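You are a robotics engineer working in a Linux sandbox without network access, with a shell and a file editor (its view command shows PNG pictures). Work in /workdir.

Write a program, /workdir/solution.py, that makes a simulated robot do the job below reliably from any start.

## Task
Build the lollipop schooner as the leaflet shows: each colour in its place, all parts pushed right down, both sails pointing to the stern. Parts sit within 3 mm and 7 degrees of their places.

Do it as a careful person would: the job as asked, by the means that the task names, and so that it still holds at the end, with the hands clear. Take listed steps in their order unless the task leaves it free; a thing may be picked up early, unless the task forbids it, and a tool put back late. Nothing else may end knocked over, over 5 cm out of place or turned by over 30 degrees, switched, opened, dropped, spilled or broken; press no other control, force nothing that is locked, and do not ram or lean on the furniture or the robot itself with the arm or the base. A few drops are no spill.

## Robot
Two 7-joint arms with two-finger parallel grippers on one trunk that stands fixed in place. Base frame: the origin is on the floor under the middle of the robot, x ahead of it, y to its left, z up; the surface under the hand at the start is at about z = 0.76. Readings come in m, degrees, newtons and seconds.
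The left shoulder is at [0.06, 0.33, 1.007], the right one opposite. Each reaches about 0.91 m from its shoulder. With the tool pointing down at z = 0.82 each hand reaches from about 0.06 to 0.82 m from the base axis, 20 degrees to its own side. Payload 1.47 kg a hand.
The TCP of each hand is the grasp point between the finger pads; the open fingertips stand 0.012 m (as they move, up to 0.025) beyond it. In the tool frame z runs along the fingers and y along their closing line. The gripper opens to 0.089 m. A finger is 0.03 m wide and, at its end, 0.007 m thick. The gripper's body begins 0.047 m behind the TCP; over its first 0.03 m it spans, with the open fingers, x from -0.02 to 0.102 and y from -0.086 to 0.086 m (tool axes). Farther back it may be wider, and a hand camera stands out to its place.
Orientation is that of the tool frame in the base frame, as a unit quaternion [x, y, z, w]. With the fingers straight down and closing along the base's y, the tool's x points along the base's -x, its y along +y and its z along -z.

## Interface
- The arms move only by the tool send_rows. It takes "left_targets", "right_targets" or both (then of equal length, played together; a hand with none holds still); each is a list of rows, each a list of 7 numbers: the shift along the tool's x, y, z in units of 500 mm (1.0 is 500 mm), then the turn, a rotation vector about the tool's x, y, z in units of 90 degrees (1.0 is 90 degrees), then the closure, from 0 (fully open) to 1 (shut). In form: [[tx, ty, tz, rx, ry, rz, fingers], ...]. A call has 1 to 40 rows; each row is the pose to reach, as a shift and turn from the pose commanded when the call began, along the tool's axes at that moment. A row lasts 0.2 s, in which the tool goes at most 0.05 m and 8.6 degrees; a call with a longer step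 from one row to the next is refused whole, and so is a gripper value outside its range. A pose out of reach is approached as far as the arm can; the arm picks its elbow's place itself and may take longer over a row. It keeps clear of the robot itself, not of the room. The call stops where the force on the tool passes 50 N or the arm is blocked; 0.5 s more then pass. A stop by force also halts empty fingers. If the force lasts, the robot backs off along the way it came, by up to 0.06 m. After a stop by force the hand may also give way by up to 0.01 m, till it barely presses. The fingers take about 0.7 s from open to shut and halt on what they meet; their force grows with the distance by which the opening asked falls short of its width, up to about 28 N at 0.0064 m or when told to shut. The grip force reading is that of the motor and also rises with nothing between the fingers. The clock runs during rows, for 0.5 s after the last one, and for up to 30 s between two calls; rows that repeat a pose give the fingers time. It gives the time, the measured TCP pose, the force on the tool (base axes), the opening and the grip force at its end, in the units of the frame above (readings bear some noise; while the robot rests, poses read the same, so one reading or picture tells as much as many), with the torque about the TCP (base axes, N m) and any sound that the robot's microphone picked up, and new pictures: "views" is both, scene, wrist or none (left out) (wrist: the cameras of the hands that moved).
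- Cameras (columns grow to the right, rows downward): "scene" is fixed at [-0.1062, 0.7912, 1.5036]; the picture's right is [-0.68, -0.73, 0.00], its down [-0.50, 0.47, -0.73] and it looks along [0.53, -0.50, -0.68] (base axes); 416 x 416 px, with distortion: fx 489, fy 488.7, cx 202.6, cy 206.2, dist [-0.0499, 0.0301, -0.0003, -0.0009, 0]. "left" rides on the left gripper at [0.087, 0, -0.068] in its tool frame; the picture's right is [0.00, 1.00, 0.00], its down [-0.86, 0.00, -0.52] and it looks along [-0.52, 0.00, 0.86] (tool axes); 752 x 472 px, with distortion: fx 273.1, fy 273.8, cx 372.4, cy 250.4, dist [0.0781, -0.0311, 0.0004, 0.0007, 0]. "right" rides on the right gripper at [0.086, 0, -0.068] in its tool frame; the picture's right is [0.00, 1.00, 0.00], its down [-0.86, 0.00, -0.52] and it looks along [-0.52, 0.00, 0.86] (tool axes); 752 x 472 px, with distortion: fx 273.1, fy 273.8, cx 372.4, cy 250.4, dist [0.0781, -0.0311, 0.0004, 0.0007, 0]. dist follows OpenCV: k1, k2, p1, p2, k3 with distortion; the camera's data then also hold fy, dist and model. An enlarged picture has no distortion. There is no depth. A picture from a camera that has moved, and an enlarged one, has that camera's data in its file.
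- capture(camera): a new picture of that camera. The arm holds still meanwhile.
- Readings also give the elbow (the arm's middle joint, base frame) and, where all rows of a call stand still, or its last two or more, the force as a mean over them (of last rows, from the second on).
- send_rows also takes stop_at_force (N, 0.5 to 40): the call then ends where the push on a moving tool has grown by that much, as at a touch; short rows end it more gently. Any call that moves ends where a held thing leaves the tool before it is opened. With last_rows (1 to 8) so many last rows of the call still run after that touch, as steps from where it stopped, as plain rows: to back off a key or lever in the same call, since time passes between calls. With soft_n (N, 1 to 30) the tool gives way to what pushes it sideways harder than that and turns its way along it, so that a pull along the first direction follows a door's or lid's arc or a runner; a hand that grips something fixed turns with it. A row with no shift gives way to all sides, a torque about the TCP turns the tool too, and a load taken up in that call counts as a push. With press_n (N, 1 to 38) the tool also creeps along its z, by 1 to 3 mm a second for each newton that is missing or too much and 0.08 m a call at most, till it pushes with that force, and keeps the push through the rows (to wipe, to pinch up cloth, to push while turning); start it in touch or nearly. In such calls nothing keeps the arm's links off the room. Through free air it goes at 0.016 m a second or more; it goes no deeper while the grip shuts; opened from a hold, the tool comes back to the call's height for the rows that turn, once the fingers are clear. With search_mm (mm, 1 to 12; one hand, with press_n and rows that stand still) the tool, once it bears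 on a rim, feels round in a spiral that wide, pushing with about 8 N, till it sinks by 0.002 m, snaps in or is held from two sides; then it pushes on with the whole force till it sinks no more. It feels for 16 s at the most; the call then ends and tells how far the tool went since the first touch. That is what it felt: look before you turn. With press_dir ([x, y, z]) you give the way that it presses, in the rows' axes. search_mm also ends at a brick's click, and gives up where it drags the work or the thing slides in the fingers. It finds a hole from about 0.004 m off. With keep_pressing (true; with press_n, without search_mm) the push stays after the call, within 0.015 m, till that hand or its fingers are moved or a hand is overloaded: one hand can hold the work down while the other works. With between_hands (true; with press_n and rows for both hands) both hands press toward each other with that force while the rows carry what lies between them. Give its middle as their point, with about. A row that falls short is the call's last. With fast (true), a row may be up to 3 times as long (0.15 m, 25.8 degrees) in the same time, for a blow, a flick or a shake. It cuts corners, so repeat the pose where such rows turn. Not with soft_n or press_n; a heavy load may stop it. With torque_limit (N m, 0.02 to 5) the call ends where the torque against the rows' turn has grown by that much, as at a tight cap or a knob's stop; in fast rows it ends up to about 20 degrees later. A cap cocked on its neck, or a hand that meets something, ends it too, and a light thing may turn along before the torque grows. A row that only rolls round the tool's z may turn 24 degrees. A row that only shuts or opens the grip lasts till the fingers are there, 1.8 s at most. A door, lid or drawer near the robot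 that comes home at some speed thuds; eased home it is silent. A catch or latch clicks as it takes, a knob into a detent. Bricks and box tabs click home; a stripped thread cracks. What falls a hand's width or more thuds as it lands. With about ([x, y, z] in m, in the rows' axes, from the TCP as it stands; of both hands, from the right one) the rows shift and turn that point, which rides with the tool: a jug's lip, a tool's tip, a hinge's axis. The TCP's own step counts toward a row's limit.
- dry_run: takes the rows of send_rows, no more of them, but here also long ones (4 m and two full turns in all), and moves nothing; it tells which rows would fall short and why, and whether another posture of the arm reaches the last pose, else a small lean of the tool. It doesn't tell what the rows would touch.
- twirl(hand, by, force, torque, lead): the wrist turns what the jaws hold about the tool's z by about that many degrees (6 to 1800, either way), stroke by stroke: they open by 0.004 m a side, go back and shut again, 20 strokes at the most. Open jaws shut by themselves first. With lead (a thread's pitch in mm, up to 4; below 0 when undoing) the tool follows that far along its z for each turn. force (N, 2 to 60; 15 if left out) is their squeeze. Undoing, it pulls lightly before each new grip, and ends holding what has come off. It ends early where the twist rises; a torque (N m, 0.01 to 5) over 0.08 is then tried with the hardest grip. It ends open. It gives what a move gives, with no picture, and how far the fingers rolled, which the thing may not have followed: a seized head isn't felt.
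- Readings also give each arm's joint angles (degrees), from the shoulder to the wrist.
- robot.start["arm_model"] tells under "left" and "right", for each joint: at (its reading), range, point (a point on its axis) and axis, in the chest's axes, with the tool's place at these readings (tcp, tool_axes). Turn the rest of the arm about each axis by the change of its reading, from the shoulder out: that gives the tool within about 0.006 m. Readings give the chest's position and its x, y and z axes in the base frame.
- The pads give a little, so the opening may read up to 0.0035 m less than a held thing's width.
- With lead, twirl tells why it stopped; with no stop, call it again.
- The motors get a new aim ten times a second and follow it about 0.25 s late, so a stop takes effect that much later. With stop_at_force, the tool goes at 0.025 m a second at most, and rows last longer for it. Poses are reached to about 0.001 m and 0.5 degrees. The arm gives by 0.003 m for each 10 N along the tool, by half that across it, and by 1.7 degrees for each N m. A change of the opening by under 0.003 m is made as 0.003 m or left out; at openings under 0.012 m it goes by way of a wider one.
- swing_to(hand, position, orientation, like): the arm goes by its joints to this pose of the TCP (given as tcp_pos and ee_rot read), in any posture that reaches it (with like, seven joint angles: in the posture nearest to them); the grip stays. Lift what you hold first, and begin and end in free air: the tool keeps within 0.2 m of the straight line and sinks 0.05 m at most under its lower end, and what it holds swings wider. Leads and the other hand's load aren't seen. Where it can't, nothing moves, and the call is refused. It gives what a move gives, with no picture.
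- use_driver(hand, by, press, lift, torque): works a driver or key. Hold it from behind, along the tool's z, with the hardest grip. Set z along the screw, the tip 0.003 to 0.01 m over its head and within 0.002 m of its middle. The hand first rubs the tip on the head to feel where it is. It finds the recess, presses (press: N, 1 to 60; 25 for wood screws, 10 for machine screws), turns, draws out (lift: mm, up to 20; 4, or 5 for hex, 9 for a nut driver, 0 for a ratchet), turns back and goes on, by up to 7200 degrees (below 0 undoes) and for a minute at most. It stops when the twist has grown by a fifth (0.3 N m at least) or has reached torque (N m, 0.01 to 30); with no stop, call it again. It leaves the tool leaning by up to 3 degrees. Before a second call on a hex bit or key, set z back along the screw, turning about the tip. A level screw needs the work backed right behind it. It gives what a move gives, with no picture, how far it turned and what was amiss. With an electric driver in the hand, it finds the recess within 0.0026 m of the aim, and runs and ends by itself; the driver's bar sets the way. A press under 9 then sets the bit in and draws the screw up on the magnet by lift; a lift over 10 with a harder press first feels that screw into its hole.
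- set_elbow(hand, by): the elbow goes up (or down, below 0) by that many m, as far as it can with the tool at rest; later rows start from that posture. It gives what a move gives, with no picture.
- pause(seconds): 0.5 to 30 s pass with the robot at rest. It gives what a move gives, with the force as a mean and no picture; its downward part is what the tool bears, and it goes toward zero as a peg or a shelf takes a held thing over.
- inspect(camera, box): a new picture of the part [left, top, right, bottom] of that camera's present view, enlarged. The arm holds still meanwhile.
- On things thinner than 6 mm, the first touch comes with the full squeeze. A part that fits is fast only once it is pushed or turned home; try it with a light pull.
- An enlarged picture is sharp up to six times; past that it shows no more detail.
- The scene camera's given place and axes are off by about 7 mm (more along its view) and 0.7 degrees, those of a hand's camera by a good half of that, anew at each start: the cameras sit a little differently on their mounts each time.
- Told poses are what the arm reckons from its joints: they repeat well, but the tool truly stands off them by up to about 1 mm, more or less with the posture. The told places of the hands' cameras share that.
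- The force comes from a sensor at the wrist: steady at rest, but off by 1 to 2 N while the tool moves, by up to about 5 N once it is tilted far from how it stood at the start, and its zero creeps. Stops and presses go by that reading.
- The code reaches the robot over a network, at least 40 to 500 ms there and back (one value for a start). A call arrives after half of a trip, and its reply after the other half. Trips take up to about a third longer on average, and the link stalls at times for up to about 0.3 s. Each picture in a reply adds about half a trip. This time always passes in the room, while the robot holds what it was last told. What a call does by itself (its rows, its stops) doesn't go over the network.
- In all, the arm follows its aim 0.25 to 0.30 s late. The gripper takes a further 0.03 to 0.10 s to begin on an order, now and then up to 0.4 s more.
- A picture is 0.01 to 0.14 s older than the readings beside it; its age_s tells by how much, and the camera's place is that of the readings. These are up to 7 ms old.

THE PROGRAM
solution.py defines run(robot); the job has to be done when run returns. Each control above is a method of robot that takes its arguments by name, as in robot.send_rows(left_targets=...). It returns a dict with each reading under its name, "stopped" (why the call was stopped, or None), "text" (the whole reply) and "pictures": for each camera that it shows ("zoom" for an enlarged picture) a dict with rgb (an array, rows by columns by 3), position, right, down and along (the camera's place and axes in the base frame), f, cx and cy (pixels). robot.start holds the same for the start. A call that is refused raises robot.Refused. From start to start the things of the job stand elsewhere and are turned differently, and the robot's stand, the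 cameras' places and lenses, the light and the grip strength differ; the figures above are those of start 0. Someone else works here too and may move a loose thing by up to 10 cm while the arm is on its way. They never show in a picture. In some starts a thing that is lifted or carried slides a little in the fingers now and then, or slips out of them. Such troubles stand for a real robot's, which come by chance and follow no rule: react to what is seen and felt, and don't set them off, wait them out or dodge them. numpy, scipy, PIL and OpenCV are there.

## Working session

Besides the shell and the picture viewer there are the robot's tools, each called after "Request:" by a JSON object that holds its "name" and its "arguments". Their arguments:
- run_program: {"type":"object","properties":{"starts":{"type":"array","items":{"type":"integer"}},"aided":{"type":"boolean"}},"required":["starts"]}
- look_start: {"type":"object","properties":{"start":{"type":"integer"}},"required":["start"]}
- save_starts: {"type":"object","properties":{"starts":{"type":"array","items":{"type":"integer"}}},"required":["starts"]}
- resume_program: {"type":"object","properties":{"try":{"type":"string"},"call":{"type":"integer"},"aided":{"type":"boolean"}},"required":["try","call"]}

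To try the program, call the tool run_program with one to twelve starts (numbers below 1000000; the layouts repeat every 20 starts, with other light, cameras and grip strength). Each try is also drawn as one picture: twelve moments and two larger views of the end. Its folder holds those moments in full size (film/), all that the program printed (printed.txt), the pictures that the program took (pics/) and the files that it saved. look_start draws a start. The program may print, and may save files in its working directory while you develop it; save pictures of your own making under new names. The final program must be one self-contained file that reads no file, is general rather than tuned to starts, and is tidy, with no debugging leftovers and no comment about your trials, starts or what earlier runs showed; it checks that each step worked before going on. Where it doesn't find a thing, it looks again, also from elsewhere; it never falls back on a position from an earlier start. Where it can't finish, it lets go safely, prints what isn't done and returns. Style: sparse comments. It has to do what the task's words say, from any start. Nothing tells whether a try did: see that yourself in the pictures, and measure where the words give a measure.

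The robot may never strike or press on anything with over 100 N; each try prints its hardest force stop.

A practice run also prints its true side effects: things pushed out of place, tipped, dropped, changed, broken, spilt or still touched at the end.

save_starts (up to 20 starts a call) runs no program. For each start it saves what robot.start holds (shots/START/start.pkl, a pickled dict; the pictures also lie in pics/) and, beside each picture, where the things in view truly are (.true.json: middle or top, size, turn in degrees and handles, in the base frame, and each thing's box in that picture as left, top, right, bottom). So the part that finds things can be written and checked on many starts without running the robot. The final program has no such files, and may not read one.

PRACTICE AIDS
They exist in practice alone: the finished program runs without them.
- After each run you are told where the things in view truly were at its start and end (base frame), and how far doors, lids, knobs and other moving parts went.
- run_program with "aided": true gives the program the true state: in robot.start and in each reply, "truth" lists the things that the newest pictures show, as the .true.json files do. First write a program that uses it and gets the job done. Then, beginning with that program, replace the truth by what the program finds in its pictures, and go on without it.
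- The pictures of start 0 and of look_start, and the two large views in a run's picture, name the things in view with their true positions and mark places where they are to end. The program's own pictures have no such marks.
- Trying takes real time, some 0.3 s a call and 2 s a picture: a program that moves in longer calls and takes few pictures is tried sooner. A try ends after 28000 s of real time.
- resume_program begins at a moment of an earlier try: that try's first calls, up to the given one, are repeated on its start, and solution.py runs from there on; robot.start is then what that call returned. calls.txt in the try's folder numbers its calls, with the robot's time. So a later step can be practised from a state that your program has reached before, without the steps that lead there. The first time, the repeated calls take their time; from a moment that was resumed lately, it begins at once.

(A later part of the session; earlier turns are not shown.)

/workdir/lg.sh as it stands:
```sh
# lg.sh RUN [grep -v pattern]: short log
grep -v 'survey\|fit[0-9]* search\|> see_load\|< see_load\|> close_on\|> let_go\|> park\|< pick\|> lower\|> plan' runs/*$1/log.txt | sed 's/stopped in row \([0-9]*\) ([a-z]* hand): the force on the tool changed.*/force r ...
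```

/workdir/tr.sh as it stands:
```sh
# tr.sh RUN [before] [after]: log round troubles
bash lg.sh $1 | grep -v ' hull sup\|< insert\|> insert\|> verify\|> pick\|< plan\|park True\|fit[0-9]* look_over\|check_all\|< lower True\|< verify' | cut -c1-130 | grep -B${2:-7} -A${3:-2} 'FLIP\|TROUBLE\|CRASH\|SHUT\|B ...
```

Request:
{"name": "run_program", "arguments": {"starts": [36,37,39,20,21,24], "aided": true}}

```text
start 36: the program ran to its end; ended at 1264 s after 598 calls; force stops 0; side effects: none; picture: runs/028_start36/film.png
truly, at the start (base frame, m): boat hull middle [0.348, 0.055, 0.789], turned -99.0 degrees; mast middle [0.342, 0.385, 0.867], turned -90.0 degrees; red sail middle [0.487, 0.297, 0.817], turned -90.0 degrees; yellow pennant middle [0.274, 0.254, 0.765], turned 92.0 degrees; mast middle [0.342, 0.31, 0.867], turned -90.0 degrees; white sail middle [0.422, 0.307, 0.817], turned -90.0 degrees; blue pennant middle [0.419, 0.4, 0.779], turned -86.0 degrees; red lollipop middle [0.481, -0.206, 0.811], turned -94.0 degrees; teal lollipop middle [0.475, -0.267, 0.811], turned -94.0 degrees; teal lollipop middle [0.454, -0.493, 0.769], turned -148.0 degrees; red lollipop middle [0.472, -0.326, 0.811], turned -94.0 degrees; white cabin middle [0.391, -0.337, 0.786], turned -143.0 degrees; small lifebuoy middle [0.417, -0.182, 0.775], turned 110.0 degrees; red rudder middle [0.425, -0.244, 0.775], turned 137.0 degrees; rigging board middle [0.412, 0.365, 0.782], turned -90.0 degrees; lollipop board middle [0.399, -0.291, 0.785], turned -94.0 degrees
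truly, at the end (base frame, m): boat hull middle [0.348, 0.055, 0.789], turned -99.0 degrees; mast middle [0.336, -0.019, 0.881], turned -153.0 degrees; red sail middle [0.341, 0.013, 0.904], turned -98.0 degrees; yellow pennant middle [0.339, -0.001, 0.97], turned -99.0 degrees; mast middle [0.352, 0.081, 0.881], turned -117.0 degrees; white sail middle [0.359, 0.123, 0.904], turned -99.0 degrees; blue pennant middle [0.355, 0.099, 0.97], turned -98.0 degrees; red lollipop middle [0.382, 0.052, 0.825], turned -93.0 degrees; teal lollipop middle [0.374, 0.005, 0.825], turned -172.0 degrees; teal lollipop middle [0.316, 0.063, 0.825], turned 145.0 degrees; red lollipop middle [0.309, 0.015, 0.825], turned -168.0 degrees; white cabin middle [0.36, 0.136, 0.827], turned 81.0 degrees; small lifebuoy middle [0.361, 0.137, 0.842], turned 81.0 degrees; red rudder middle [0.371, 0.203, 0.799], turned -98.0 degrees; rigging board middle [0.412, 0.365, 0.782], turned -90.0 degrees; wrapped whale biscuit middle [0.598, 0.597, 0.813], turned -54.0 degrees
The schooner is built.
calls 598 time 1264 real 1165 cpu 208

start 37: the program ran to its end; ended at 1209 s after 586 calls; force stops 0; side effects: none; picture: runs/028_start37/film.png
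truly, at the start (base frame, m): boat hull middle [0.49, 0.1, 0.789], turned -44.0 degrees; mast middle [0.421, 0.422, 0.867], turned -88.0 degrees; red sail middle [0.568, 0.339, 0.817], turned -88.0 degrees; yellow pennant middle [0.552, 0.431, 0.779], turned -11.0 degrees; mast middle [0.423, 0.347, 0.867], turned -88.0 degrees; white sail middle [0.503, 0.347, 0.817], turned -88.0 degrees; blue pennant middle [0.411, 0.507, 0.779], turned 114.0 degrees; red lollipop middle [0.557, -0.108, 0.782], turned 145.0 degrees; teal lollipop middle [0.532, -0.154, 0.782], turned 14.0 degrees; teal lollipop middle [0.492, -0.459, 0.769], turned -30.0 degrees; red lollipop middle [0.575, -0.243, 0.811], turned -93.0 degrees; white cabin middle [0.477, -0.131, 0.786], turned -99.0 degrees; small lifebuoy middle [0.51, -0.287, 0.775], turned -130.0 degrees; red rudder middle [0.445, -0.235, 0.775], turned -89.0 degrees; rigging board middle [0.491, 0.405, 0.782], turned -88.0 degrees; lollipop board middle [0.502, -0.21, 0.785], turned -93.0 degrees
truly, at the end (base frame, m): boat hull middle [0.49, 0.1, 0.789], turned -44.0 degrees; mast middle [0.545, 0.048, 0.881], turned 131.0 degrees; red sail middle [0.521, 0.07, 0.904], turned -43.0 degrees; yellow pennant middle [0.532, 0.06, 0.97], turned -44.0 degrees; mast middle [0.471, 0.119, 0.881], turned -116.0 degrees; white sail middle [0.44, 0.148, 0.904], turned -43.0 degrees; blue pennant middle [0.458, 0.132, 0.97], turned -45.0 degrees; red lollipop middle [0.5, 0.044, 0.825], turned 87.0 degrees; teal lollipop middle [0.465, 0.079, 0.825], turned 75.0 degrees; teal lollipop middle [0.545, 0.093, 0.825], turned 7.0 degrees; red lollipop middle [0.511, 0.126, 0.825], turned 163.0 degrees; white cabin middle [0.43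, 0.157, 0.827], turned -44.0 degrees; small lifebuoy middle [0.43, 0.157, 0.842], turned -43.0 degrees; red rudder middle [0.381, 0.204, 0.799], turned -43.0 degrees; rigging board middle [0.492, 0.405, 0.782], turned -88.0 degrees; side plate middle [0.48, -0.64, 0.77], turned -90.0 degrees
Trouble: the lifebuoy cannot be passed to the other hand.
Trouble: the aft port lollipop does not go on.
The schooner is built.
calls 586 time 1209 real 1286 cpu 301

start 39: the program ran to its end; ended at 798 s after 419 calls; force stops 0; side effects: none; picture: runs/028_start39/film.png
truly, at the start (base frame, m): boat hull middle [0.524, 0.191, 0.789], turned -93.0 degrees; mast middle [0.384, 0.548, 0.867], turned -93.0 degrees; red sail middle [0.523, 0.452, 0.817], turned -93.0 degrees; yellow pennant middle [0.481, 0.582, 0.779], turned -128.0 degrees; mast middle [0.379, 0.473, 0.867], turned -93.0 degrees; white sail middle [0.459, 0.466, 0.817], turned -93.0 degrees; blue pennant middle [0.425, 0.622, 0.779], turned 143.0 degrees; red lollipop middle [0.538, -0.026, 0.811], turned -90.0 degrees; teal lollipop middle [0.64, -0.099, 0.769], turned 33.0 degrees; teal lollipop middle [0.474, -0.199, 0.778], turned 39.0 degrees; red lollipop middle [0.466, -0.294, 0.769], turned -33.0 degrees; white cabin middle [0.41, -0.113, 0.786], turned 73.0 degrees; small lifebuoy middle [0.344, -0.15, 0.775], turned 111.0 degrees; red rudder middle [0.358, -0.242, 0.789], turned 28.0 degrees; lollipop board middle [0.462, -0.115, 0.785], turned -90.0 degrees; rigging board middle [0.453, 0.523, 0.782], turned -93.0 degrees
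truly, at the end (base frame, m): boat hull middle [0.524, 0.191, 0.789], turned -93.0 degrees; mast middle [0.521, 0.114, 0.881], turned -174.0 degrees; red sail middle [0.522, 0.146, 0.904], turned -92.0 degrees; yellow pennant middle [0.522, 0.131, 0.97], turned -94.0 degrees; mast middle [0.525, 0.218, 0.881], turned 169.0 degrees; white sail middle [0.527, 0.261, 0.903], turned -92.0 degrees; blue pennant middle [0.526, 0.237, 0.97], turned -93.0 degrees; red lollipop middle [0.556, 0.194, 0.825], turned 75.0 degrees; teal lollipop middle [0.491, 0.197, 0.825], turned 145.0 degrees; teal lollipop middle [0.555, 0.145, 0.825], turned -172.0 degrees; red lollipop middle [0.49, 0.149, 0.825], turned -59.0 degrees; white cabin middle [0.528, 0.274, 0.827], turned -93.0 degrees; small lifebuoy middle [0.528, 0.274, 0.842], turned 178.0 degrees; red rudder middle [0.531, 0.341, 0.799], turned -93.0 degrees; rigging board middle [0.452, 0.524, 0.782], turned -94.0 degrees; side plate middle [0.43, -0.54, 0.77], turned -90.0 degrees
The schooner is built.
calls 419 time 798 real 792 cpu 123

start 20: the program ran to its end; ended at 1013 s after 532 calls; force stops 0; side effects: boat lollipop broken; picture: runs/028_start20/film.png
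truly, at the start (base frame, m): boat hull middle [0.454, 0.245, 0.789], turned 10.0 degrees; mast middle [0.381, 0.524, 0.867], turned -88.0 degrees; red sail middle [0.529, 0.442, 0.817], turned -88.0 degrees; yellow pennant middle [0.411, 0.579, 0.779], turned -171.0 degrees; mast middle [0.383, 0.449, 0.867], turned -88.0 degrees; white sail middle [0.463, 0.449, 0.817], turned -88.0 degrees; blue pennant middle [0.332, 0.611, 0.779], turned -73.0 degrees; red lollipop middle [0.502, 0.009, 0.782], turned -16.0 degrees; teal lollipop middle [0.484, -0.072, 0.778], turned -14.0 degrees; teal lollipop middle [0.494, -0.095, 0.778], turned 170.0 degrees; red lollipop middle [0.528, -0.125, 0.811], turned -89.0 degrees; white cabin middle [0.425, 0.023, 0.786], turned 24.0 degrees; small lifebuoy middle [0.456, -0.139, 0.775], turned 69.0 degrees; red rudder middle [0.401, -0.076, 0.775], turned -105.0 degrees; rigging board middle [0.452, 0.507, 0.782], turned -88.0 degrees; lollipop board middle [0.453, -0.096, 0.785], turned -89.0 degrees
truly, at the end (base frame, m): boat hull middle [0.454, 0.246, 0.789], turned 10.0 degrees; mast middle [0.428, 0.241, 0.881], turned -129.0 degrees; red sail middle [0.496, 0.253, 0.904], turned 10.0 degrees; yellow pennant middle [0.51, 0.255, 0.969], turned 10.0 degrees; mast middle [0.528, 0.258, 0.881], turned -57.0 degrees; white sail middle [0.386, 0.232, 0.904], turned 12.0 degrees; blue pennant middle [0.41, 0.238, 0.969], turned 10.0 degrees; red lollipop middle [0.505, 0.222, 0.825], turned 93.0 degrees; teal lollipop middle [0.456, 0.212, 0.825], turned -166.0 degrees; teal lollipop middle [0.493, 0.287, 0.825], turned 148.0 degrees; red lollipop middle [0.445, 0.278, 0.825], turned -146.0 degrees; white cabin middle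 [0.372, 0.231, 0.827], turned 9.0 degrees; small lifebuoy middle [0.372, 0.232, 0.842], turned -170.0 degrees; red rudder middle [0.306, 0.221, 0.799], turned 9.0 degrees; rigging board middle [0.452, 0.507, 0.782], turned -88.0 degrees; side plate middle [0.43, -0.54, 0.77], turned -90.0 degrees
Trouble: the red lollipop is not where it was.
Trouble: the red lollipop is not where it was.
Trouble: the red lollipop is not where it was.
Trouble: no hold on the teal lollipop.
The schooner is built.
calls 532 time 1013 real 1017 cpu 196

start 21: the program ran to its end; ended at 1091 s after 511 calls; force stops 0; side effects: none; picture: runs/028_start21/film.png
truly, at the start (base frame, m): boat hull middle [0.416, 0.192, 0.789], turned 62.0 degrees; mast middle [0.379, 0.527, 0.867], turned -93.0 degrees; red sail middle [0.519, 0.432, 0.817], turned -93.0 degrees; yellow pennant middle [0.417, 0.597, 0.779], turned -124.0 degrees; mast middle [0.375, 0.452, 0.867], turned -93.0 degrees; white sail middle [0.455, 0.445, 0.817], turned -93.0 degrees; blue pennant middle [0.418, 0.656, 0.77], turned -2.0 degrees; red lollipop middle [0.576, -0.015, 0.782], turned 177.0 degrees; teal lollipop middle [0.507, -0.091, 0.782], turned -170.0 degrees; teal lollipop middle [0.57, -0.218, 0.778], turned 15.0 degrees; red lollipop middle [0.498, -0.137, 0.778], turned -9.0 degrees; white cabin middle [0.365, -0.151, 0.786], turned -90.0 degrees; small lifebuoy middle [0.463, -0.244, 0.775], turned -144.0 degrees; red rudder middle [0.468, -0.015, 0.775], turned 53.0 degrees; lollipop board middle [0.462, -0.115, 0.785], turned -90.0 degrees; striped menu card middle [0.677, -0.254, 0.799], turned -121.0 degrees
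truly, at the end (base frame, m): boat hull middle [0.417, 0.192, 0.789], turned 62.0 degrees; mast middle [0.404, 0.168, 0.881], turned -153.0 degrees; red sail middle [0.438, 0.231, 0.904], turned 62.0 degrees; yellow pennant middle [0.445, 0.244, 0.97], turned 61.0 degrees; mast middle [0.453, 0.259, 0.881], turned -131.0 degrees; white sail middle [0.385, 0.13, 0.903], turned 63.0 degrees; blue pennant middle [0.395, 0.151, 0.97], turned 61.0 degrees; red lollipop middle [0.386, 0.206, 0.825], turned 123.0 degrees; teal lollipop middle [0.443, 0.173, 0.825], turned -89.0 degrees; teal lollipop middle [0.408, 0.246, 0.825], turned 104.0 degrees; red lollipop middle [0.467, 0.216, 0.825], turned -158.0 degrees; white cabin middle [0.377, 0.119, 0.827], turned 61.0 degrees; small lifebuoy middle [0.377, 0.119, 0.842], turned 152.0 degrees; red rudder middle [0.346, 0.06, 0.799], turned 62.0 degrees; rigging board middle [0.448, 0.503, 0.782], turned -93.0 degrees; side plate middle [0.43, -0.54, 0.77], turned -90.0 degrees
Trouble: the cabin is not where it was.
The schooner is built.
calls 511 time 1091 real 1075 cpu 188

start 24: the program ran to its end; ended at 965 s after 454 calls; force stops 0; side effects: none; picture: runs/028_start24/film.png
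truly, at the start (base frame, m): boat hull middle [0.476, 0.263, 0.789], turned -92.0 degrees; mast middle [0.392, 0.585, 0.867], turned -90.0 degrees; red sail middle [0.537, 0.497, 0.817], turned -90.0 degrees; yellow pennant middle [0.456, 0.607, 0.779], turned -81.0 degrees; mast middle [0.392, 0.51, 0.867], turned -90.0 degrees; white sail middle [0.472, 0.507, 0.817], turned -90.0 degrees; blue pennant middle [0.423, 0.672, 0.779], turned -147.0 degrees; red lollipop middle [0.499, 0.039, 0.782], turned -25.0 degrees; teal lollipop middle [0.568, -0.033, 0.79], turned 12.0 degrees; teal lollipop middle [0.57, -0.199, 0.773], turned -48.0 degrees; red lollipop middle [0.488, -0.127, 0.782], turned 164.0 degrees; white cabin middle [0.367, 0.057, 0.786], turned -128.0 degrees; small lifebuoy middle [0.368, -0.171, 0.775], turned -27.0 degrees; red rudder middle [0.475, -0.175, 0.775], turned -89.0 degrees; rigging board middle [0.462, 0.565, 0.782], turned -90.0 degrees; lollipop board middle [0.462, -0.065, 0.785], turned -90.0 degrees
truly, at the end (base frame, m): boat hull middle [0.474, 0.26, 0.789], turned -90.0 degrees; mast middle [0.474, 0.184, 0.881], turned -136.0 degrees; red sail middle [0.473, 0.216, 0.904], turned -89.0 degrees; yellow pennant middle [0.474, 0.202, 0.97], turned -90.0 degrees; mast middle [0.474, 0.287, 0.881], turned -147.0 degrees; white sail middle [0.475, 0.329, 0.903], turned -92.0 degrees; blue pennant middle [0.474, 0.306, 0.969], turned -90.0 degrees; red lollipop middle [0.508, 0.262, 0.825], turned -35.0 degrees; teal lollipop middle [0.507, 0.214, 0.825], turned -61.0 degrees; teal lollipop middle [0.441, 0.263, 0.825], turned 130.0 degrees; red lollipop middle [0.441, 0.215, 0.825], turned 113.0 degrees; white cabin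 middle [0.474, 0.343, 0.827], turned -90.0 degrees; small lifebuoy middle [0.474, 0.343, 0.842], turned 90.0 degrees; red rudder middle [0.474, 0.409, 0.799], turned -90.0 degrees; side plate middle [0.43, -0.49, 0.77], turned -90.0 degrees; rigging board middle [0.462, 0.565, 0.782], turned -90.0 degrees
Trouble: the red lollipop is not where it was.
The schooner is built.
calls 454 time 965 real 906 cpu 143
```

```bash
cd /workdir; bash tr.sh 028_start20 10 3
```

```text
 73 145 fit11 look_again cabin sup 0.80/186 moved[-0. -1. 0.2] 0.8deg err[ 0.7 -0.6 1.4] tilt 1/0
 75 150 < close_on True width 42.2
 78 155 noroute left
 80 166 fit12 see_load cabin sup 0.80/329 moved[-0.6 -1.8 0.3] 0.6deg err[ 0.6 -0.4 0.5] tilt 1/1
 90 186 fit13 see_load cabin sup 0.73/319 moved[-0. 0. 0.] 0.4deg err[-0. -0.6 1.3] tilt 0/0
 91 189 STOP send_rows force row 6
 95 192 fit14 verify cabin sup 0.78/368 moved[ 0.1 -0.3 0.4] 0.3deg err[ 0.3 -0.1 1.4] tilt 0/0
 95 192 < mount None cpu 14
 95 192 > mount lifebuoy lifebuoy right cost 3.1 w40 tilts [1, 0] at[ 0. 3. 18.7]
 95 192 noroute left
 97 201 REFUSED swing_to it found no way there; nothing moved
 99 203 REFUSED swing_to it found no way there; nothing moved
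 107 215 fit15 look_again lifebuoy sup 0.75/260 moved[-0.8 0.1 -0.1] 1.0deg err[-0.1 0.8 0.9] tilt 0/0
 109 220 < close_on True width 38.1
 118 237 fit16 see_load lifebuoy sup 0.75/520 moved[ 0.2 -1.1 -0.3] 0.1deg err[ 0.4 -0.1 1. ] tilt 0/1
--
 227 436 fit33 see_load teal lollipop sup 0.67/469 moved[ 2.2 -2.1 -1.2] 1.1deg err[ 0.9 -0.9 -0.4] tilt 1/1
 232 442 fit34 verify teal lollipop sup 0.77/395 moved[-1. 0.4 -0.4] 1.8deg err[ 0.3 -0.4 -0.4] tilt 0/0
 232 442 > free red lollipop
 237 457 fit35 look_again red lollipop sup 0.77/183 moved[ 0.9 -0.4 0.3] 1.5deg err[0.7 0.5 1.3] tilt 91/90
 239 462 < close_on True width 3.7
 240 466 > set_down right
 245 480 > locate red lollipop
 245 480 > look_over [444.7 7.6 785. ] 0.125 0
 258 500 > mount red lollipop fore starboard lollipop right cost 2.1 w26 tilts [23, 60] at[14. -0. 15.]
 263 515 fit39 look_again red lollipop sup 0.50/215 moved[-0.3 -0.9 1. ] 3.3deg err[-1.2 -1.3 1.4] tilt 85/81
 263 515 TROUBLE the red lollipop is not where it was
 263 515 > locate red lollipop
 263 515 > look_over [436.8 13.7 785. ] 0.125 0
 275 534 > mount red lollipop fore starboard lollipop right cost 2.1 w26 tilts [22, 60] at[18.9 -0. 0.5]
 279 545 fit43 look_again red lollipop sup 0.45/220 moved[-0.2 -1.3 0.9] 1.9deg err[-1.2 -1.7 0.7] tilt 83/81
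 279 545 TROUBLE the red lollipop is not where it was
 279 545 > locate red lollipop
 279 545 > look_over [436.8 13.3 785. ] 0.125 0
 291 562 > mount red lollipop fore starboard lollipop right cost 1.8 w26 tilts [22, 60] at[21.5 -0. 2. ]
 295 573 fit47 look_again red lollipop sup 0.48/217 moved[-0.1 -1.6 1. ] 2.2deg err[-0.9 -1.8 0.8] tilt 84/81
 295 573 TROUBLE the red lollipop is not where it was
 295 573 > locate red lollipop
 295 573 > look_over [437.1 13.2 785. ] 0.125 0
 307 591 > mount red lollipop fore starboard lollipop right cost 1.8 w26 tilts [22, 60] at[21.5 -0. 2. ]
 311 603 fit51 look_again red lollipop sup 0.52/216 moved[-0. -1.9 1.1] 3.1deg err[-0.8 -1.8 0.8] tilt 84/81
 313 609 < close_on True width 25.5
 321 625 fit52 see_load red lollipop sup 0.63/392 moved[0.8 2.5 1.3] 5.4deg err[0.9 2.2 0.3] tilt 5/3
 325 630 fit53 see_load red lollipop sup 0.57/243 moved[ 0.5 -1.1 0.3] 2.4deg err[ 0.9 1.4 -0.1] tilt 2/1
 326 634 STOP send_rows force row 10
 332 641 fit54 verify red lollipop sup 0.60/424 moved[0.6 2.2 0.6] 2.5deg err[0.7 1.5 1.3] tilt 2/3
 332 641 > free teal lollipop
 338 652 fit55 look_again teal lollipop sup 0.79/187 moved[ 1.6 -0.4 0.8] 1.3deg err[1. 0.7 0.9] tilt 80/80
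 339 655 STOP send_rows force row 12
 340 657 < close_on False width 9.9
 340 657 TROUBLE no hold on the teal lollipop
 340 657 > locate teal lollipop
 340 657 > look_over [496. -94.3 785. ] 0.125 0
 352 676 > free teal lollipop
```

```bash
cd /workdir; bash tr.sh 028_start37 14 3; echo ======; bash tr.sh 028_start21 6 4; echo =====; bash tr.sh 028_start24 6 4; grep -c SOUND runs/028*/log.txt
```

```text
 34 53 > mount rudder rudder left cost 1.5 w38 tilts [7] at[-6. 19.9 16. ]
 41 95 fit5 look_again rudder sup 0.66/233 moved[ 0.8 -0.9 0.3] 0.4deg err[-0.4 -0.8 -0.2] tilt 84/84
 43 100 < close_on True width 38.0
 44 103 > pass_on left rudder
 47 109 REFUSED swing_to it found no way there; nothing moved
 55 123 fit6 see_load rudder sup 0.79/232 moved[-0.7 -0.3 -0.1] 2.7deg err[-0.9 -0.8 1.8] tilt 69/69
 57 129 < close_on True width 13.9
 59 132 < pass_on right 
--
 78 160 > mount cabin cabin right cost 0.3 w42 tilts [0, 0] at[ 0. 0. 29.5]
 82 169 fit10 look_again cabin sup 0.80/162 moved[0.5 0.2 0.1] 0.4deg err[0. 0. 0.2] tilt 0/0
 84 175 < close_on True width 41.5
 92 191 fit11 see_load cabin sup 0.73/263 moved[1.7 0.5 0.9] 1.2deg err[-0.1 -0.3 0.9] tilt 1/1
 95 194 fit12 see_load cabin sup 0.71/283 moved[ 0.1 -0. 0.1] 0.5deg err[-0.5 -0.3 0.9] tilt 0/1
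 96 196 STOP send_rows force row 5
 97 198 STOP send_rows force row 4
 98 201 STOP send_rows stopped in row 3 (right hand): it sank and bears again, or is held from two sides
 102 204 fit13 verify cabin sup 0.79/342 moved[0.5 0. 0.8] 0.3deg err[-0.2 -0.7 2. ] tilt 0/0
 102 204 > mount lifebuoy lifebuoy right cost 3.3 w40 tilts [2, 0] at[ 0. -0. -18.7]
 109 218 fit14 look_again lifebuoy sup 0.75/260 moved[ 0.3 -0.9 -0.2] 1.8deg err[-0.8 -0.5 0.3] tilt 0/0
 111 223 < close_on True width 38.0
 118 234 fit15 see_load lifebuoy sup 0.72/506 moved[0.6 1.1 5.5] 0.8deg err[-0.2 0.6 0.7] tilt 1/1
 119 236 > pass_on right lifebuoy
 119 236 TROUBLE the lifebuoy cannot be passed to the other hand
 119 236 > recover 
 121 243 > set_down right
 124 255 STOP send_rows force row 13
--
 263 528 < lower False left [ 0.4 0.2 23.5] F[0.3 0.2 0.9] w25.5
 269 536 fit39 see_load red lollipop sup 0.75/477 moved[-0. -0.1 -0.5] 0.9deg err[-1.1 -1.6 -0.1] tilt 1/1
 270 538 STOP send_rows force row 5
 270 538 < lower False left [-0.2 0.4 22.6] F[0.2 0.2 0.5] w25.5
 272 539 noroute left
 272 539 noroute left
 277 562 fit40 see_load red lollipop sup 0.73/313 moved[-0.3 -0. 0.6] 0.5deg err[-1.2 -1.7 0.5] tilt 0/1
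 278 565 STOP send_rows force row 5
 278 565 < lower False left [ 0.4 0.7 23.8] F[0.1 0.2 0.7] w25.5
 282 571 noroute left
 282 571 noroute left
 285 593 fit41 see_load red lollipop sup 0.75/436 moved[ 0.7 1.4 -0.9] 2.4deg err[ 0.3 0.5 -1. ] tilt 1/1
 286 595 STOP send_rows force row 5
 286 595 < lower False left [-0.3 -1.1 23. ] F[0. 0.6 0.5] w25.5
 287 596 TROUBLE the aft port lollipop does not go on
 287 596 > recover 
 289 600 > set_down right
 297 625 STOP send_rows force row 13
--
 503 1031 > mount blue pennant main pennant left cost 2.4 w14 tilts [14, 16] at[ 3.1 1.8 31.4]
 512 1048 fit70 look_again blue pennant sup 0.78/145 moved[ 0.1 -0.7 0.2] 0.4deg err[-0.8 -0.6 0. ] tilt 1/0
 514 1053 < close_on True width 13.6
 523 1069 fit71 see_load blue pennant sup 0.75/194 moved[ 0.2 -0.6 0.9] 1.7deg err[-0.5 -0.5 -0.3] tilt 1/2
 523 1069 fit71 see_load mast sup 0.73/214 moved[-0.3 -0. -0. ] 0.4deg err[-0.4 0.2 0.6] tilt 1/1
 526 1072 fit72 see_load blue pennant sup 0.78/197 moved[-0. -0. 0.1] 0.4deg err[ 0.2 -0.8 0.6] tilt 1/1
 526 1072 fit72 see_load mast sup 0.73/183 moved[ 0.1 -0.3 -0. ] 0.3deg err[-0.3 -0. 0.6] tilt 1/1
 531 1078 fit73 verify blue pennant sup 0.80/346 moved[-0.8 0.6 -2.4] 3.7deg err[-0.9 -0.1 -1.6] tilt 4/4
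 531 1078 fit73 verify mast sup 0.68/152 moved[-0.6 0.2 -0. ] 0.5deg err[-1. 0.2 0.5] tilt 1/1
 531 1078 > mount yellow pennant fore pennant left cost 1.8 w14 tilts [5, 1] at[ 0. 0. 29.8]
 534 1086 fit74 look_again yellow pennant sup 0.71/168 moved[ 1.7 -0.1 -1.2] 5.9deg err[-0.1 0.1 0.9] tilt 1/0
 536 1091 < close_on True width 13.9
 542 1103 fit75 see_load yellow pennant sup 0.55/211 moved[-0.5 -1.4 1.9] 11.2deg err[-1.6 -3.9 2.4] tilt 7/0
 542 1103 fit75 see_load mast sup 0.70/236 moved[ 0.5 0.2 -0.6] 0.4deg err[ 0.2 0.3 -0.4] tilt 1/1
 546 1111 REFUSED swing_to it found no way there; nothing moved
 548 1112 REFUSED swing_to it found no way there; nothing moved
 550 1114 REFUSED swing_to it found no way there; nothing moved
 552 1117 fit76 see_load yellow pennant sup 0.65/201 moved[ 2. 2.7 -3.2] 10.6deg err[ 0.9 -0. -0.3] tilt 7/7
 552 1117 fit76 see_load mast sup 0.73/198 moved[-0.3 0.1 0.4] 0.2deg err[-0.1 0.3 0. ] tilt 1/1
 564 1141 fit77 see_load yellow pennant sup 0.62/183 moved[ 0.1 0.2 -0.4] 1.0deg err[ 0.2 0.5 -0.3] tilt 2/1
======
 66 161 STOP send_rows force row 3
 67 165 STOP send_rows stopped in row 3 (right hand): it sank and bears again, or is held from two sides
 71 169 fit9 verify rudder sup 0.77/379 moved[ 0.4 -1.2 0.9] 0.5deg err[ 0.6 -1.7 0.4] tilt 0/0
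 71 169 < mount None cpu 15
 71 169 > mount cabin cabin left cost 0.3 w42 tilts [2, 0] at[ 4. 0. 33.5]
 76 181 fit10 look_again cabin sup 0.17/187 moved[ 1.3 0.1 -0. ] 1.7deg err[-81.5 -49. 0.2] tilt 1/0
 76 181 TROUBLE the cabin is not where it was
 76 181 > locate cabin
 76 181 > look_over [ 367.5 -151. 785. ] 0.125 0
 90 209 > mount cabin cabin right cost 0.3 w42 tilts [1, 0] at[-4. 0. 33.5]
 96 223 fit16 look_again cabin sup 0.71/188 moved[-1.7 -0.2 0. ] 1.3deg err[-0.9 -0. -0.8] tilt 1/0
=====
 238 521 < close_on True width 25.5
 247 538 fit35 see_load teal lollipop sup 0.77/408 moved[0.4 0.6 0. ] 1.2deg err[ 1.5 -0.6 -0.6] tilt 1/1
 252 545 fit36 see_load teal lollipop sup 0.74/435 moved[-0.5 -0.3 0.2] 1.0deg err[ 0.4 -0.6 -1. ] tilt 1/1
 257 552 fit37 verify teal lollipop sup 0.79/466 moved[-0.3 -0.8 -0.4] 0.1deg err[ 0.6 -2. -0.4] tilt 0/0
 257 552 > mount red lollipop fore starboard lollipop right cost 3.8 w26 tilts [27, 63] at[-21.5 -0.9 1.8]
 263 570 fit38 look_again red lollipop sup 0.15/260 moved[ 3.2 -2.5 1. ] 2.1deg err[ -0.1 -12.8 -9.8] tilt 92/117
 263 570 TROUBLE the red lollipop is not where it was
 263 570 > locate red lollipop
 263 570 > look_over [ 489.9 -130.8 785. ] 0.125 0
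 273 587 > free red lollipop
 279 606 fit41 look_again red lollipop sup 0.74/260 moved[ 1. -0.5 0.1] 1.1deg err[-0.7 -1.6 3.2] tilt 119/117
runs/028_start20/log.txt:0
runs/028_start21/log.txt:0
runs/028_start24/log.txt:0
runs/028_start36/log.txt:0
runs/028_start37/log.txt:0
runs/028_start39/log.txt:0
```

```bash
cd /workdir; bash lg.sh 028_start20 | sed -n '/^ 232 442 > free/,/^ 263/p;/^ 332 641/,/^ 420/p' | cut -c1-150; sed -n '236,247p' runs/028_start20/calls.txt | cut -c1-400; cat ov.py; ls runs/028_start20/ov | sed -n '22,45p' | tr '\n' ' '
```

```text
 232 442 > free red lollipop
 232 442 > pick red lollipop right cost 1.2 w4 tilts [17] at[ 16.2 0. -65.1]
 233 453 < park True 
 237 457 fit35 look_again red lollipop sup 0.77/183 moved[ 0.9 -0.4 0.3] 1.5deg err[0.7 0.5 1.3] tilt 91/90
 239 462 < close_on True width 3.7
 240 466 > set_down right
 240 466 < plan 1.88 right cost 1.9 w26 tilts [28, 60] at[21.5 -0. 2. ] 
 245 480 > locate red lollipop
 245 480 > look_over [444.7 7.6 785. ] 0.125 0
 246 482 < park True 
 258 500 fit36 look_over lollipop board sup 0.83/1040 moved[-1. -0.4 0. ] 0.1deg err[-0.8 0.2 0.9] tilt 0/0
 258 500 fit37 look_over teal lollipop sup 0.80/313 moved[ 0.4 -0.1 -0.3] 2.9deg err[-0.8 0.9 0.4] tilt 80/80
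 258 500 < plan 2.07 right cost 2.1 w26 tilts [23, 60] at[14. -0. 15.] 
 258 500 > mount red lollipop fore starboard lollipop right cost 2.1 w26 tilts [23, 60] at[14. -0. 15.]
 258 500 > pick red lollipop right cost 2.1 w26 tilts [23, 60] at[14. -0. 15.]
 259 508 < park True 
 263 515 fit39 look_again red lollipop sup 0.50/215 moved[-0.3 -0.9 1. ] 3.3deg err[-1.2 -1.3 1.4] tilt 85/81
 332 641 fit54 verify red lollipop sup 0.60/424 moved[0.6 2.2 0.6] 2.5deg err[0.7 1.5 1.3] tilt 2/3
 332 641 fit54 verify hull sup 0.78/333 moved[ 0.4 -0.9 1.5] 0.1deg err[ 1.6 -0.7 2. ] tilt 0/0
 332 641 < verify None high -0.3 aside 2.8 twist 0.0 lean 2.5
 332 641 > free teal lollipop
 332 641 > pick teal lollipop right cost 3.3 w4 tilts [21] at[ 20.8 0. -30.3]
 333 645 < park True 
 338 652 fit55 look_again teal lollipop sup 0.79/187 moved[ 1.6 -0.4 0.8] 1.3deg err[1. 0.7 0.9] tilt 80/80
 339 655 STOP send_rows force row 12
 340 657 < close_on False width 9.9
 340 657 TROUBLE no hold on the teal lollipop
 340 657 > locate teal lollipop
 340 657 > look_over [496. -94.3 785. ] 0.125 0
 352 676 fit56 look_over lollipop board sup 0.74/1040 moved[0.9 0.1 0.2] 0.2deg err[0.3 0.6 0.9] tilt 0/0
 352 676 > free teal lollipop
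 352 676 > pick teal lollipop left cost 5.0 w4 tilts [32] at[ 23.7 0. -29.5]
 353 682 < park True 
 359 690 fit58 look_again teal lollipop sup 0.80/260 moved[-1.6 -0.8 -1.6] 0.9deg err[-1.6 0.4 -0.6] tilt 80/80
 361 695 < close_on True width 3.7
 362 698 > set_down left
 362 698 < plan 4.35 left cost 4.3 w26 tilts [18, 63] at[17. -4.2 8.9] 
 366 712 STOP send_rows force row 13
 368 715 > locate teal lollipop
 368 715 > look_over [ 442. -107.5 785. ] 0.125 0
 372 723 < park True 
 381 741 fit59 look_over lollipop board sup 0.74/1040 moved[-0.4 -0.1 -0.2] 0.2deg err[-0.1 0.5 0.7] tilt 0/0
 381 741 < plan 4.46 left cost 4.5 w26 tilts [18, 63] at[15.5 -5.2 11.3] 
 381 741 > mount teal lollipop fore port lollipop left cost 4.5 w26 tilts [18, 63] at[15.5 -5.2 11.3]
 381 741 > pick teal lollipop left cost 4.5 w26 tilts [18, 63] at[15.5 -5.2 11.3]
 382 750 < park True 
 388 758 fit61 look_again teal lollipop sup 0.65/215 moved[-0. -0.1 -0. ] 1.5deg err[-0.6 0.2 0.5] tilt 79/80
 390 763 < close_on True width 24.1
 397 777 > insert left fore port lollipop 
 401 785 fit62 see_load teal lollipop sup 0.67/352 moved[-1.4 -2. -2.5] 3.0deg err[-0.4 -1.2 -2. ] tilt 2/2
 401 785 fit62 see_load hull sup 0.78/218 moved[-1.4 -1.1 -0.6] 0.1deg err[ 0.1 -1.8 -0.1] tilt 0/0
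 406 793 fit63 see_load teal lollipop sup 0.59/359 moved[-0.3 -0.1 0.4] 0.8deg err[-1. -0.9 -0.9] tilt 0/1
 406 793 fit63 see_load hull sup 0.79/138 moved[-0.2 0.3 -0.5] 0.0deg err[-0. -1.5 -0. ] tilt 0/0
 407 797 < lower True left [ 0.2 -0.6 -1.4] F[0.9 1. 1.3] w24.1
 407 797 < insert True 
 409 800 > verify left fore port lollipop
 411 800 fit64 verify teal lollipop sup 0.56/340 moved[ 0.3 1. -0.5] 2.8deg err[-0.1 -1.3 -0.9] tilt 2/2
 411 800 fit64 verify hull sup 0.79/206 moved[-0.5 0.6 -0.4] 0.1deg err[-0.6 -0.9 0.1] tilt 0/0
 411 800 < verify None high -0.5 aside 0.8 twist 0.0 lean 2.1
 411 800 < plan 0.551 left cost 0.6 w3 tilts [1, 0] at[-46. 0. 46.3] 
 411 800 > mount white sail mainsail left cost 0.6 w3 tilts [1, 0] at[-46. 0. 46.3]
 411 800 > pick white sail left cost 0.6 w3 tilts [1, 0] at[-46. 0. 46.3]
 416 811 < park True 
 421 817 fit65 look_again white sail sup 0.78/167 moved[0.1 0.3 0.1] 0.3deg err[ 0.8 -0.5 0.2] tilt 1/1
 423 822 < close_on True width 2.7
 430 836 > insert left mainsail 
 434 842 fit66 see_load white sail sup 0.70/400 moved[-0.3 0.6 -1.5] 1.4deg err[-1.7 0.1 -1.3] tilt 1/0
 434 842 fit66 see_load mast sup 0.75/146 moved[-0.2 -0.2 -0.4] 0.3deg err[-0.7 -1. -0.6] tilt 0/0
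 437 844 fit67 see_load white sail sup 0.69/397 moved[-0.3 0.2 -0.4] 0.4deg err[-1.6 0.9 -1. ] tilt 1/0
 437 844 fit67 see_load mast sup 0.78/134 moved[-0.1 -0.2 -0. ] 0.3deg err[-0.8 -1.1 -0.6] tilt 0/0
 438 852 STOP send_rows force row 34
 438 852 < lower True left [-0.1 -0.7 -0.1] F[-0.4 0. -0.1] w2.7
 438 852 < insert True 
 440 856 > verify left mainsail
 443 858 fit68 verify white sail sup 0.71/347 moved[-1.8 -0.6 -1.3] 1.6deg err[-1.5 1. -1.5] tilt 2/1
 443 858 fit68 verify mast sup 0.69/230 moved[-0.3 0.4 1.2] 0.9deg err[-0.1 0.2 0.6] tilt 1/1
 443 858 < verify None high -1.4 aside 0.8 twist 0.6 lean 0.9
 443 858 < plan 1.26 left cost 1.3 w3 tilts [16, 15] at[-34.2 0. 66.7] 
 443 858 > mount red sail foresail left cost 1.3 w3 tilts [16, 15] at[-34.2 0. 66.7]
 443 858 > pick red sail left cost 1.3 w3 tilts [16, 15] at[-34.2 0. 66.7]
 444 862 < park True 
 447 866 fit69 look_again red sail sup 0.79/160 moved[ 0.4 -0.2 0.2] 0.7deg err[ 0.4 -0.9 0.3] tilt 2/1
 449 870 < close_on True width 2.7
 456 884 > insert left foresail 
 460 889 fit70 see_load red sail sup 0.79/325 moved[ 0.6 0. -0. ] 0.6deg err[ 1.4 -0.1 -0.8] tilt 1/0
 460 889 fit70 see_load mast sup 0.79/274 moved[2.3 0.6 0.6] 0.4deg err[ 0.9 -0.1 -0.5] tilt 0/0
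 463 891 fit71 see_load red sail sup 0.79/319 moved[-0.2 -0. 0.1] 0.1deg err[ 0.9 -0.3 0.1] tilt 0/1
 463 891 fit71 see_load mast sup 0.81/278 moved[0.4 0.3 0.3] 0.4deg err[ 1.4 0.2 -0.2] tilt 0/0
 464 900 STOP send_rows force row 34
 464 900 < lower True left [0.6 0.2 0.6] F[ 0.2 0.2 -0.3] w2.7
 464 900 < insert True 
 466 903 > verify left foresail
 469 906 fit72 verify red sail sup 0.80/353 moved[-2.2 -0.8 -0.2] 2.0deg err[1.2 0. 0. ] tilt 2/2
 469 906 fit72 verify mast sup 0.83/255 moved[-1.2 -0.8 0.4] 1.2deg err[2.1 0.4 0.1] tilt 1/1
 469 906 < verify None high 0.5 aside 0.3 twist 0.3 lean 0.9
 469 906 < plan 1.7 left cost 1.7 w14 tilts [2, 1] at[-3. 0. 29.8] 
 469 906 > mount blue pennant main pennant left cost 1.7 w14 tilts [2, 1] at[-3. 0. 29.8]
 469 906 > pick blue pennant left cost 1.7 w14 tilts [2, 1] at[-3. 0. 29.8]
 470 910 < park True 
 475 918 fit73 look_again blue pennant sup 0.67/188 moved[ 1.1 0.5 -0.1] 2.1deg err[0.7 0.4 0.5] tilt 1/0
 477 922 < close_on True width 13.9
 484 936 > insert left main pennant 
 487 941 fit74 see_load blue pennant sup 0.71/175 moved[ 1.5 0.3 -1.2] 1.1deg err[ 1.2 -0.3 -0.5] tilt 1/0
 487 941 fit74 see_load mast sup 0.73/244 moved[-0.1 -0.3 -0.7] 0.6deg err[-0.2 -0.1 -0.1] tilt 1/1
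 491 946 fit75 see_load blue pennant sup 0.71/193 moved[ 0.9 0.2 -0.7] 1.1deg err[ 2.9 -0.1 -1.5] tilt 1/1
 491 946 fit75 see_load mast sup 0.73/236 moved[ 0.5 -0. -0.8] 0.2deg err[ 0.3 -0.1 -0.9] tilt 1/1
 492 949 < lower True left [ 0.1 -0.2 -0.6] F[-0.2 0.1 2.1] w13.9
 492 949 < insert True 
 494 952 > verify left main pennant
 496 952 fit76 verify blue pennant sup 0.76/357 moved[ 0.8 0.3 -0.9] 3.7deg err[ 0.8 -0.1 -0.8] tilt 5/5
 496 952 fit76 verify mast sup 0.77/150 moved[ 0.6 0.3 -0. ] 0.3deg err[ 0.9 0.2 -1. ] tilt 1/1
 496 952 < verify None high 0.2 aside 0.6 twist 0.0 lean 3.9
 496 952 < plan 2.03 left cost 2.0 w14 tilts [2, 1] at[ 0. 0. 29.8] 
 496 952 > mount yellow pennant fore pennant left cost 2.0 w14 tilts [2, 1] at[ 0. 0. 29.8]
 496 952 > pick yellow pennant left cost 2.0 w14 tilts [2, 1] at[ 0. 0. 29.8]
 497 957 < park True 
 499 959 fit77 look_again yellow pennant sup 0.75/178 moved[1.2 1.9 0.9] 1.2deg err[ 0.8 1.2 -0.3] tilt 2/0
 501 964 < close_on True width 13.9
 507 975 > insert left fore pennant 
 511 980 fit78 see_load yellow pennant sup 0.71/201 moved[-1.4 -0.6 -0.7] 0.8deg err[-0.7 -1.1 -1.1] tilt 1/1
 511 980 fit78 see_load mast sup 0.75/207 moved[-1.5 -0.3 -0.2] 0.8deg err[ 0.7 0. -0.1] tilt 2/1
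 514 982 fit79 see_load yellow pennant sup 0.72/218 moved[0.6 0. 1.1] 2.0deg err[-1. -0.4 -0.3] tilt 0/1
 514 982 fit79 see_load mast sup 0.72/239 moved[-0.2 -0.3 -0.5] 0.2deg err[ 0.4 -0.2 -0.6] tilt 2/1
 515 986 STOP send_rows force row 8
 515 986 < lower True left [ 0.2 -1. 0.4] F[0.1 0. 0.3] w13.9
 515 986 < insert True 
 517 989 > verify left fore pennant
 519 989 fit80 verify yellow pennant sup 0.74/318 moved[ 0.9 -0.1 0.1] 2.3deg err[ 0.5 -0.7 0.5] tilt 4/4
 519 989 fit80 verify mast sup 0.71/159 moved[-0.3 0. -0. ] 0.3deg err[ 0.1 -0.2 -0.6] tilt 2/1
 519 989 < verify None high 0.8 aside 1.9 twist 0.5 lean 2.1
 519 989 > check_all 
 521 994 < park True 
 531 1009 fit81 check_all hull sup 0.85/780 moved[0.7 0.6 0.1] 0.1deg err[ 0.1 -0.3 0.6] tilt 0/0
 531 1009 fit82 check_all rudder sup 0.81/169 moved[ 0.6 0.6 -1.2] 1.1deg err[ 0.5 -0.2 -0.5] tilt 1/0
 531 1009 fit83 check_all cabin sup 0.71/326 moved[-0.4 -0.1 0.3] 1.1deg err[0.1 0.4 1.5] tilt 1/0
 531 1009 fit84 check_all lifebuoy sup 0.75/229 moved[-0.3 -0.2 -0. ] 0.8deg err[-0.1 -0.1 0.7] tilt 1/0
 531 1009 fit85 check_all mast sup 0.77/145 moved[-1.8 -0.6 0.8] 0.5deg err[-0.2 0.1 0.4] tilt 1/1
 531 1009 fit86 check_all mast sup 0.82/93 moved[-1.2 -0.1 0. ] 0.7deg err[-0.3 0. -0. ] tilt 1/1
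 531 1009 fit87 check_all red lollipop sup 0.80/147 moved[-0.6 0.1 -0.4] 0.9deg err[-0.3 0.2 -1. ] tilt 1/0
 531 1009 fit88 check_all teal lollipop sup 0.84/171 moved[-0.6 0.3 -1. ] 2.3deg err[-0.8 0.4 -0.3] tilt 2/0
 531 1009 fit89 check_all red lollipop sup 0.79/78 moved[-0.8 -0.8 0.1] 1.2deg err[-1.6 1.2 -0. ] tilt 3/3
 531 1009 fit90 check_all teal lollipop sup 0.80/62 moved[-0.4 0.8 -0.1] 1.0deg err[ 0.3 0.1 -0.4] tilt 2/2
 531 1009 fit91 check_all white sail sup 0.78/588 moved[-0.3 -1.3 0.6] 1.5deg err[-0.1 0.3 -0.4] tilt 2/2
 531 1009 fit92 check_all red sail sup 0.77/508 moved[-3. -1.1 -0.4] 0.4deg err[-0.1 -0.6 0.2] tilt 2/2
 531 1009 fit93 check_all blue pennant sup 0.81/205 moved[-2.1 -0.7 0.5] 0.9deg err[-0.6 -0.4 0.3] tilt 5/5
 531 1009 fit94 check_all yellow pennant sup 0.81/287 moved[-1.7 0.2 -0.3] 1.0deg err[-0.5 -0.2 0.7] tilt 4/4
 532 1013 < park True 
 532 1013 < park True 
 532 1013 END real 1017 cpu 196
236 461.1 s send_rows
237 462.2 s send_rows
238 465.5 s send_rows
239 471.8 s swing_to
240 473.6 s swing_to
241 476.9 s send_rows
242 478.0 s send_rows
243 480.1 s send_rows
244 482.5 s swing_to
245 486.5 s swing_to
246 488.2 s swing_to
247 489.4 s swing_to
import sys,glob,cv2,numpy as np
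d=glob.glob(f'/workdir/runs/*{sys.argv[1]}')[0] if not sys.argv[1].startswith('runs') else sys.argv[1]
ims=[cv2.imread(glob.glob(f'{d}/ov/{int(k):03d}_*')[0]) for k in sys.argv[2:]]
ims=[np.pad(i,((0,0),(0,1504-i.shape[1]),(0,0))) for i in ims]
W=np.vstack(ims); s=min(1,1450/W.shape[0]); cv2.imwrite('/workdir/v/a.jpg',cv2.resize(W,None,fx=s,fy=s,interpolation=cv2.INTER_AREA))
022_verify.jpg 023_look_again.jpg 024_see_load.jpg 025_see_load.jpg 026_verify.jpg 027_look_again.jpg 028_see_load.jpg 029_see_load.jpg 030_verify.jpg 031_look_again.jpg 032_see_load.jpg 033_see_load.jpg 034_verify.jpg 035_look_again.jpg 038_search.jpg 039_look_again.jpg 042_search.jpg 043_look_again.jpg 046_search.jpg 047_look_again.jpg 050_search.jpg 051_look_again.jpg 052_see_load.jpg 053_see_load.jpg 
```

```bash
cd /workdir; python3 ov.py 028_start20 35 39 52 54
```

```text
(no output)
```

View /workdir/v/a.jpg

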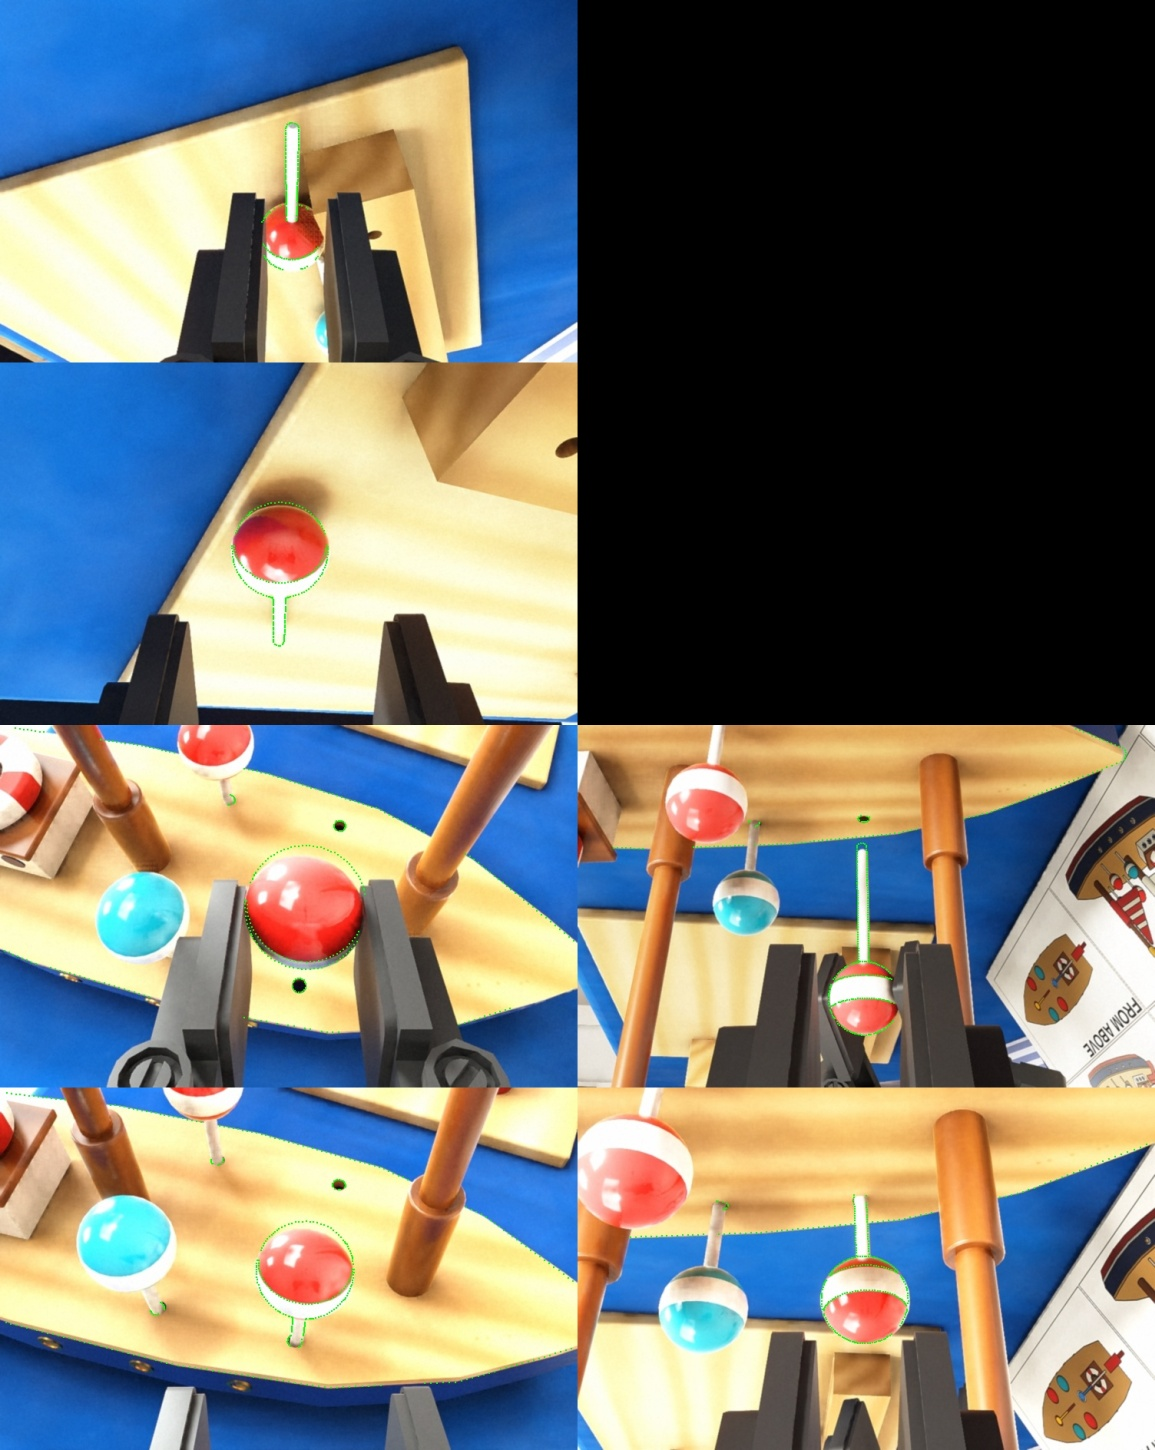

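```bash
cd /workdir; python3 ov.py 028_start20 55 58 61 62; grep -l ' w4 ' runs/*/log.txt; grep -h -A4 'pick.* w4 ' runs/02[4-8]*/log.txt | grep 'pick' | cut -c1-120
```

```text
runs/022_start34/log.txt
runs/023_start22/log.txt
runs/023_start23/log.txt
runs/023_start35/log.txt
runs/027_start23/log.txt
runs/027_start28/log.txt
runs/027_start35/log.txt
runs/028_start20/log.txt
runs/028_start21/log.txt
runs/028_start24/log.txt
 265   449   > pick  red lollipop  right cost 2.2 w4 tilts [4] at[ 22.4   0.  -66. ]
 232   435   > pick  teal lollipop  right cost 1.3 w4 tilts [14] at[ 16.4   0.  -51. ]
 305   592   > pick  teal lollipop  right cost 1.0 w4 tilts [13] at[ 19.4   0.  -39. ]
 232   442   > pick  red lollipop  right cost 1.2 w4 tilts [17] at[ 16.2   0.  -65.1]
 332   641   > pick  teal lollipop  right cost 3.3 w4 tilts [21] at[ 20.8   0.  -30.3]
 352   676   > pick  teal lollipop  left cost 5.0 w4 tilts [32] at[ 23.7   0.  -29.5]
 303   669   > pick  teal lollipop  right cost 4.4 w4 tilts [44] at[ 23.7   0.  -29.5]
 273   587   > pick  red lollipop  left cost 0.5 w4 tilts [5] at[  1.9   0.  -50.5]
```

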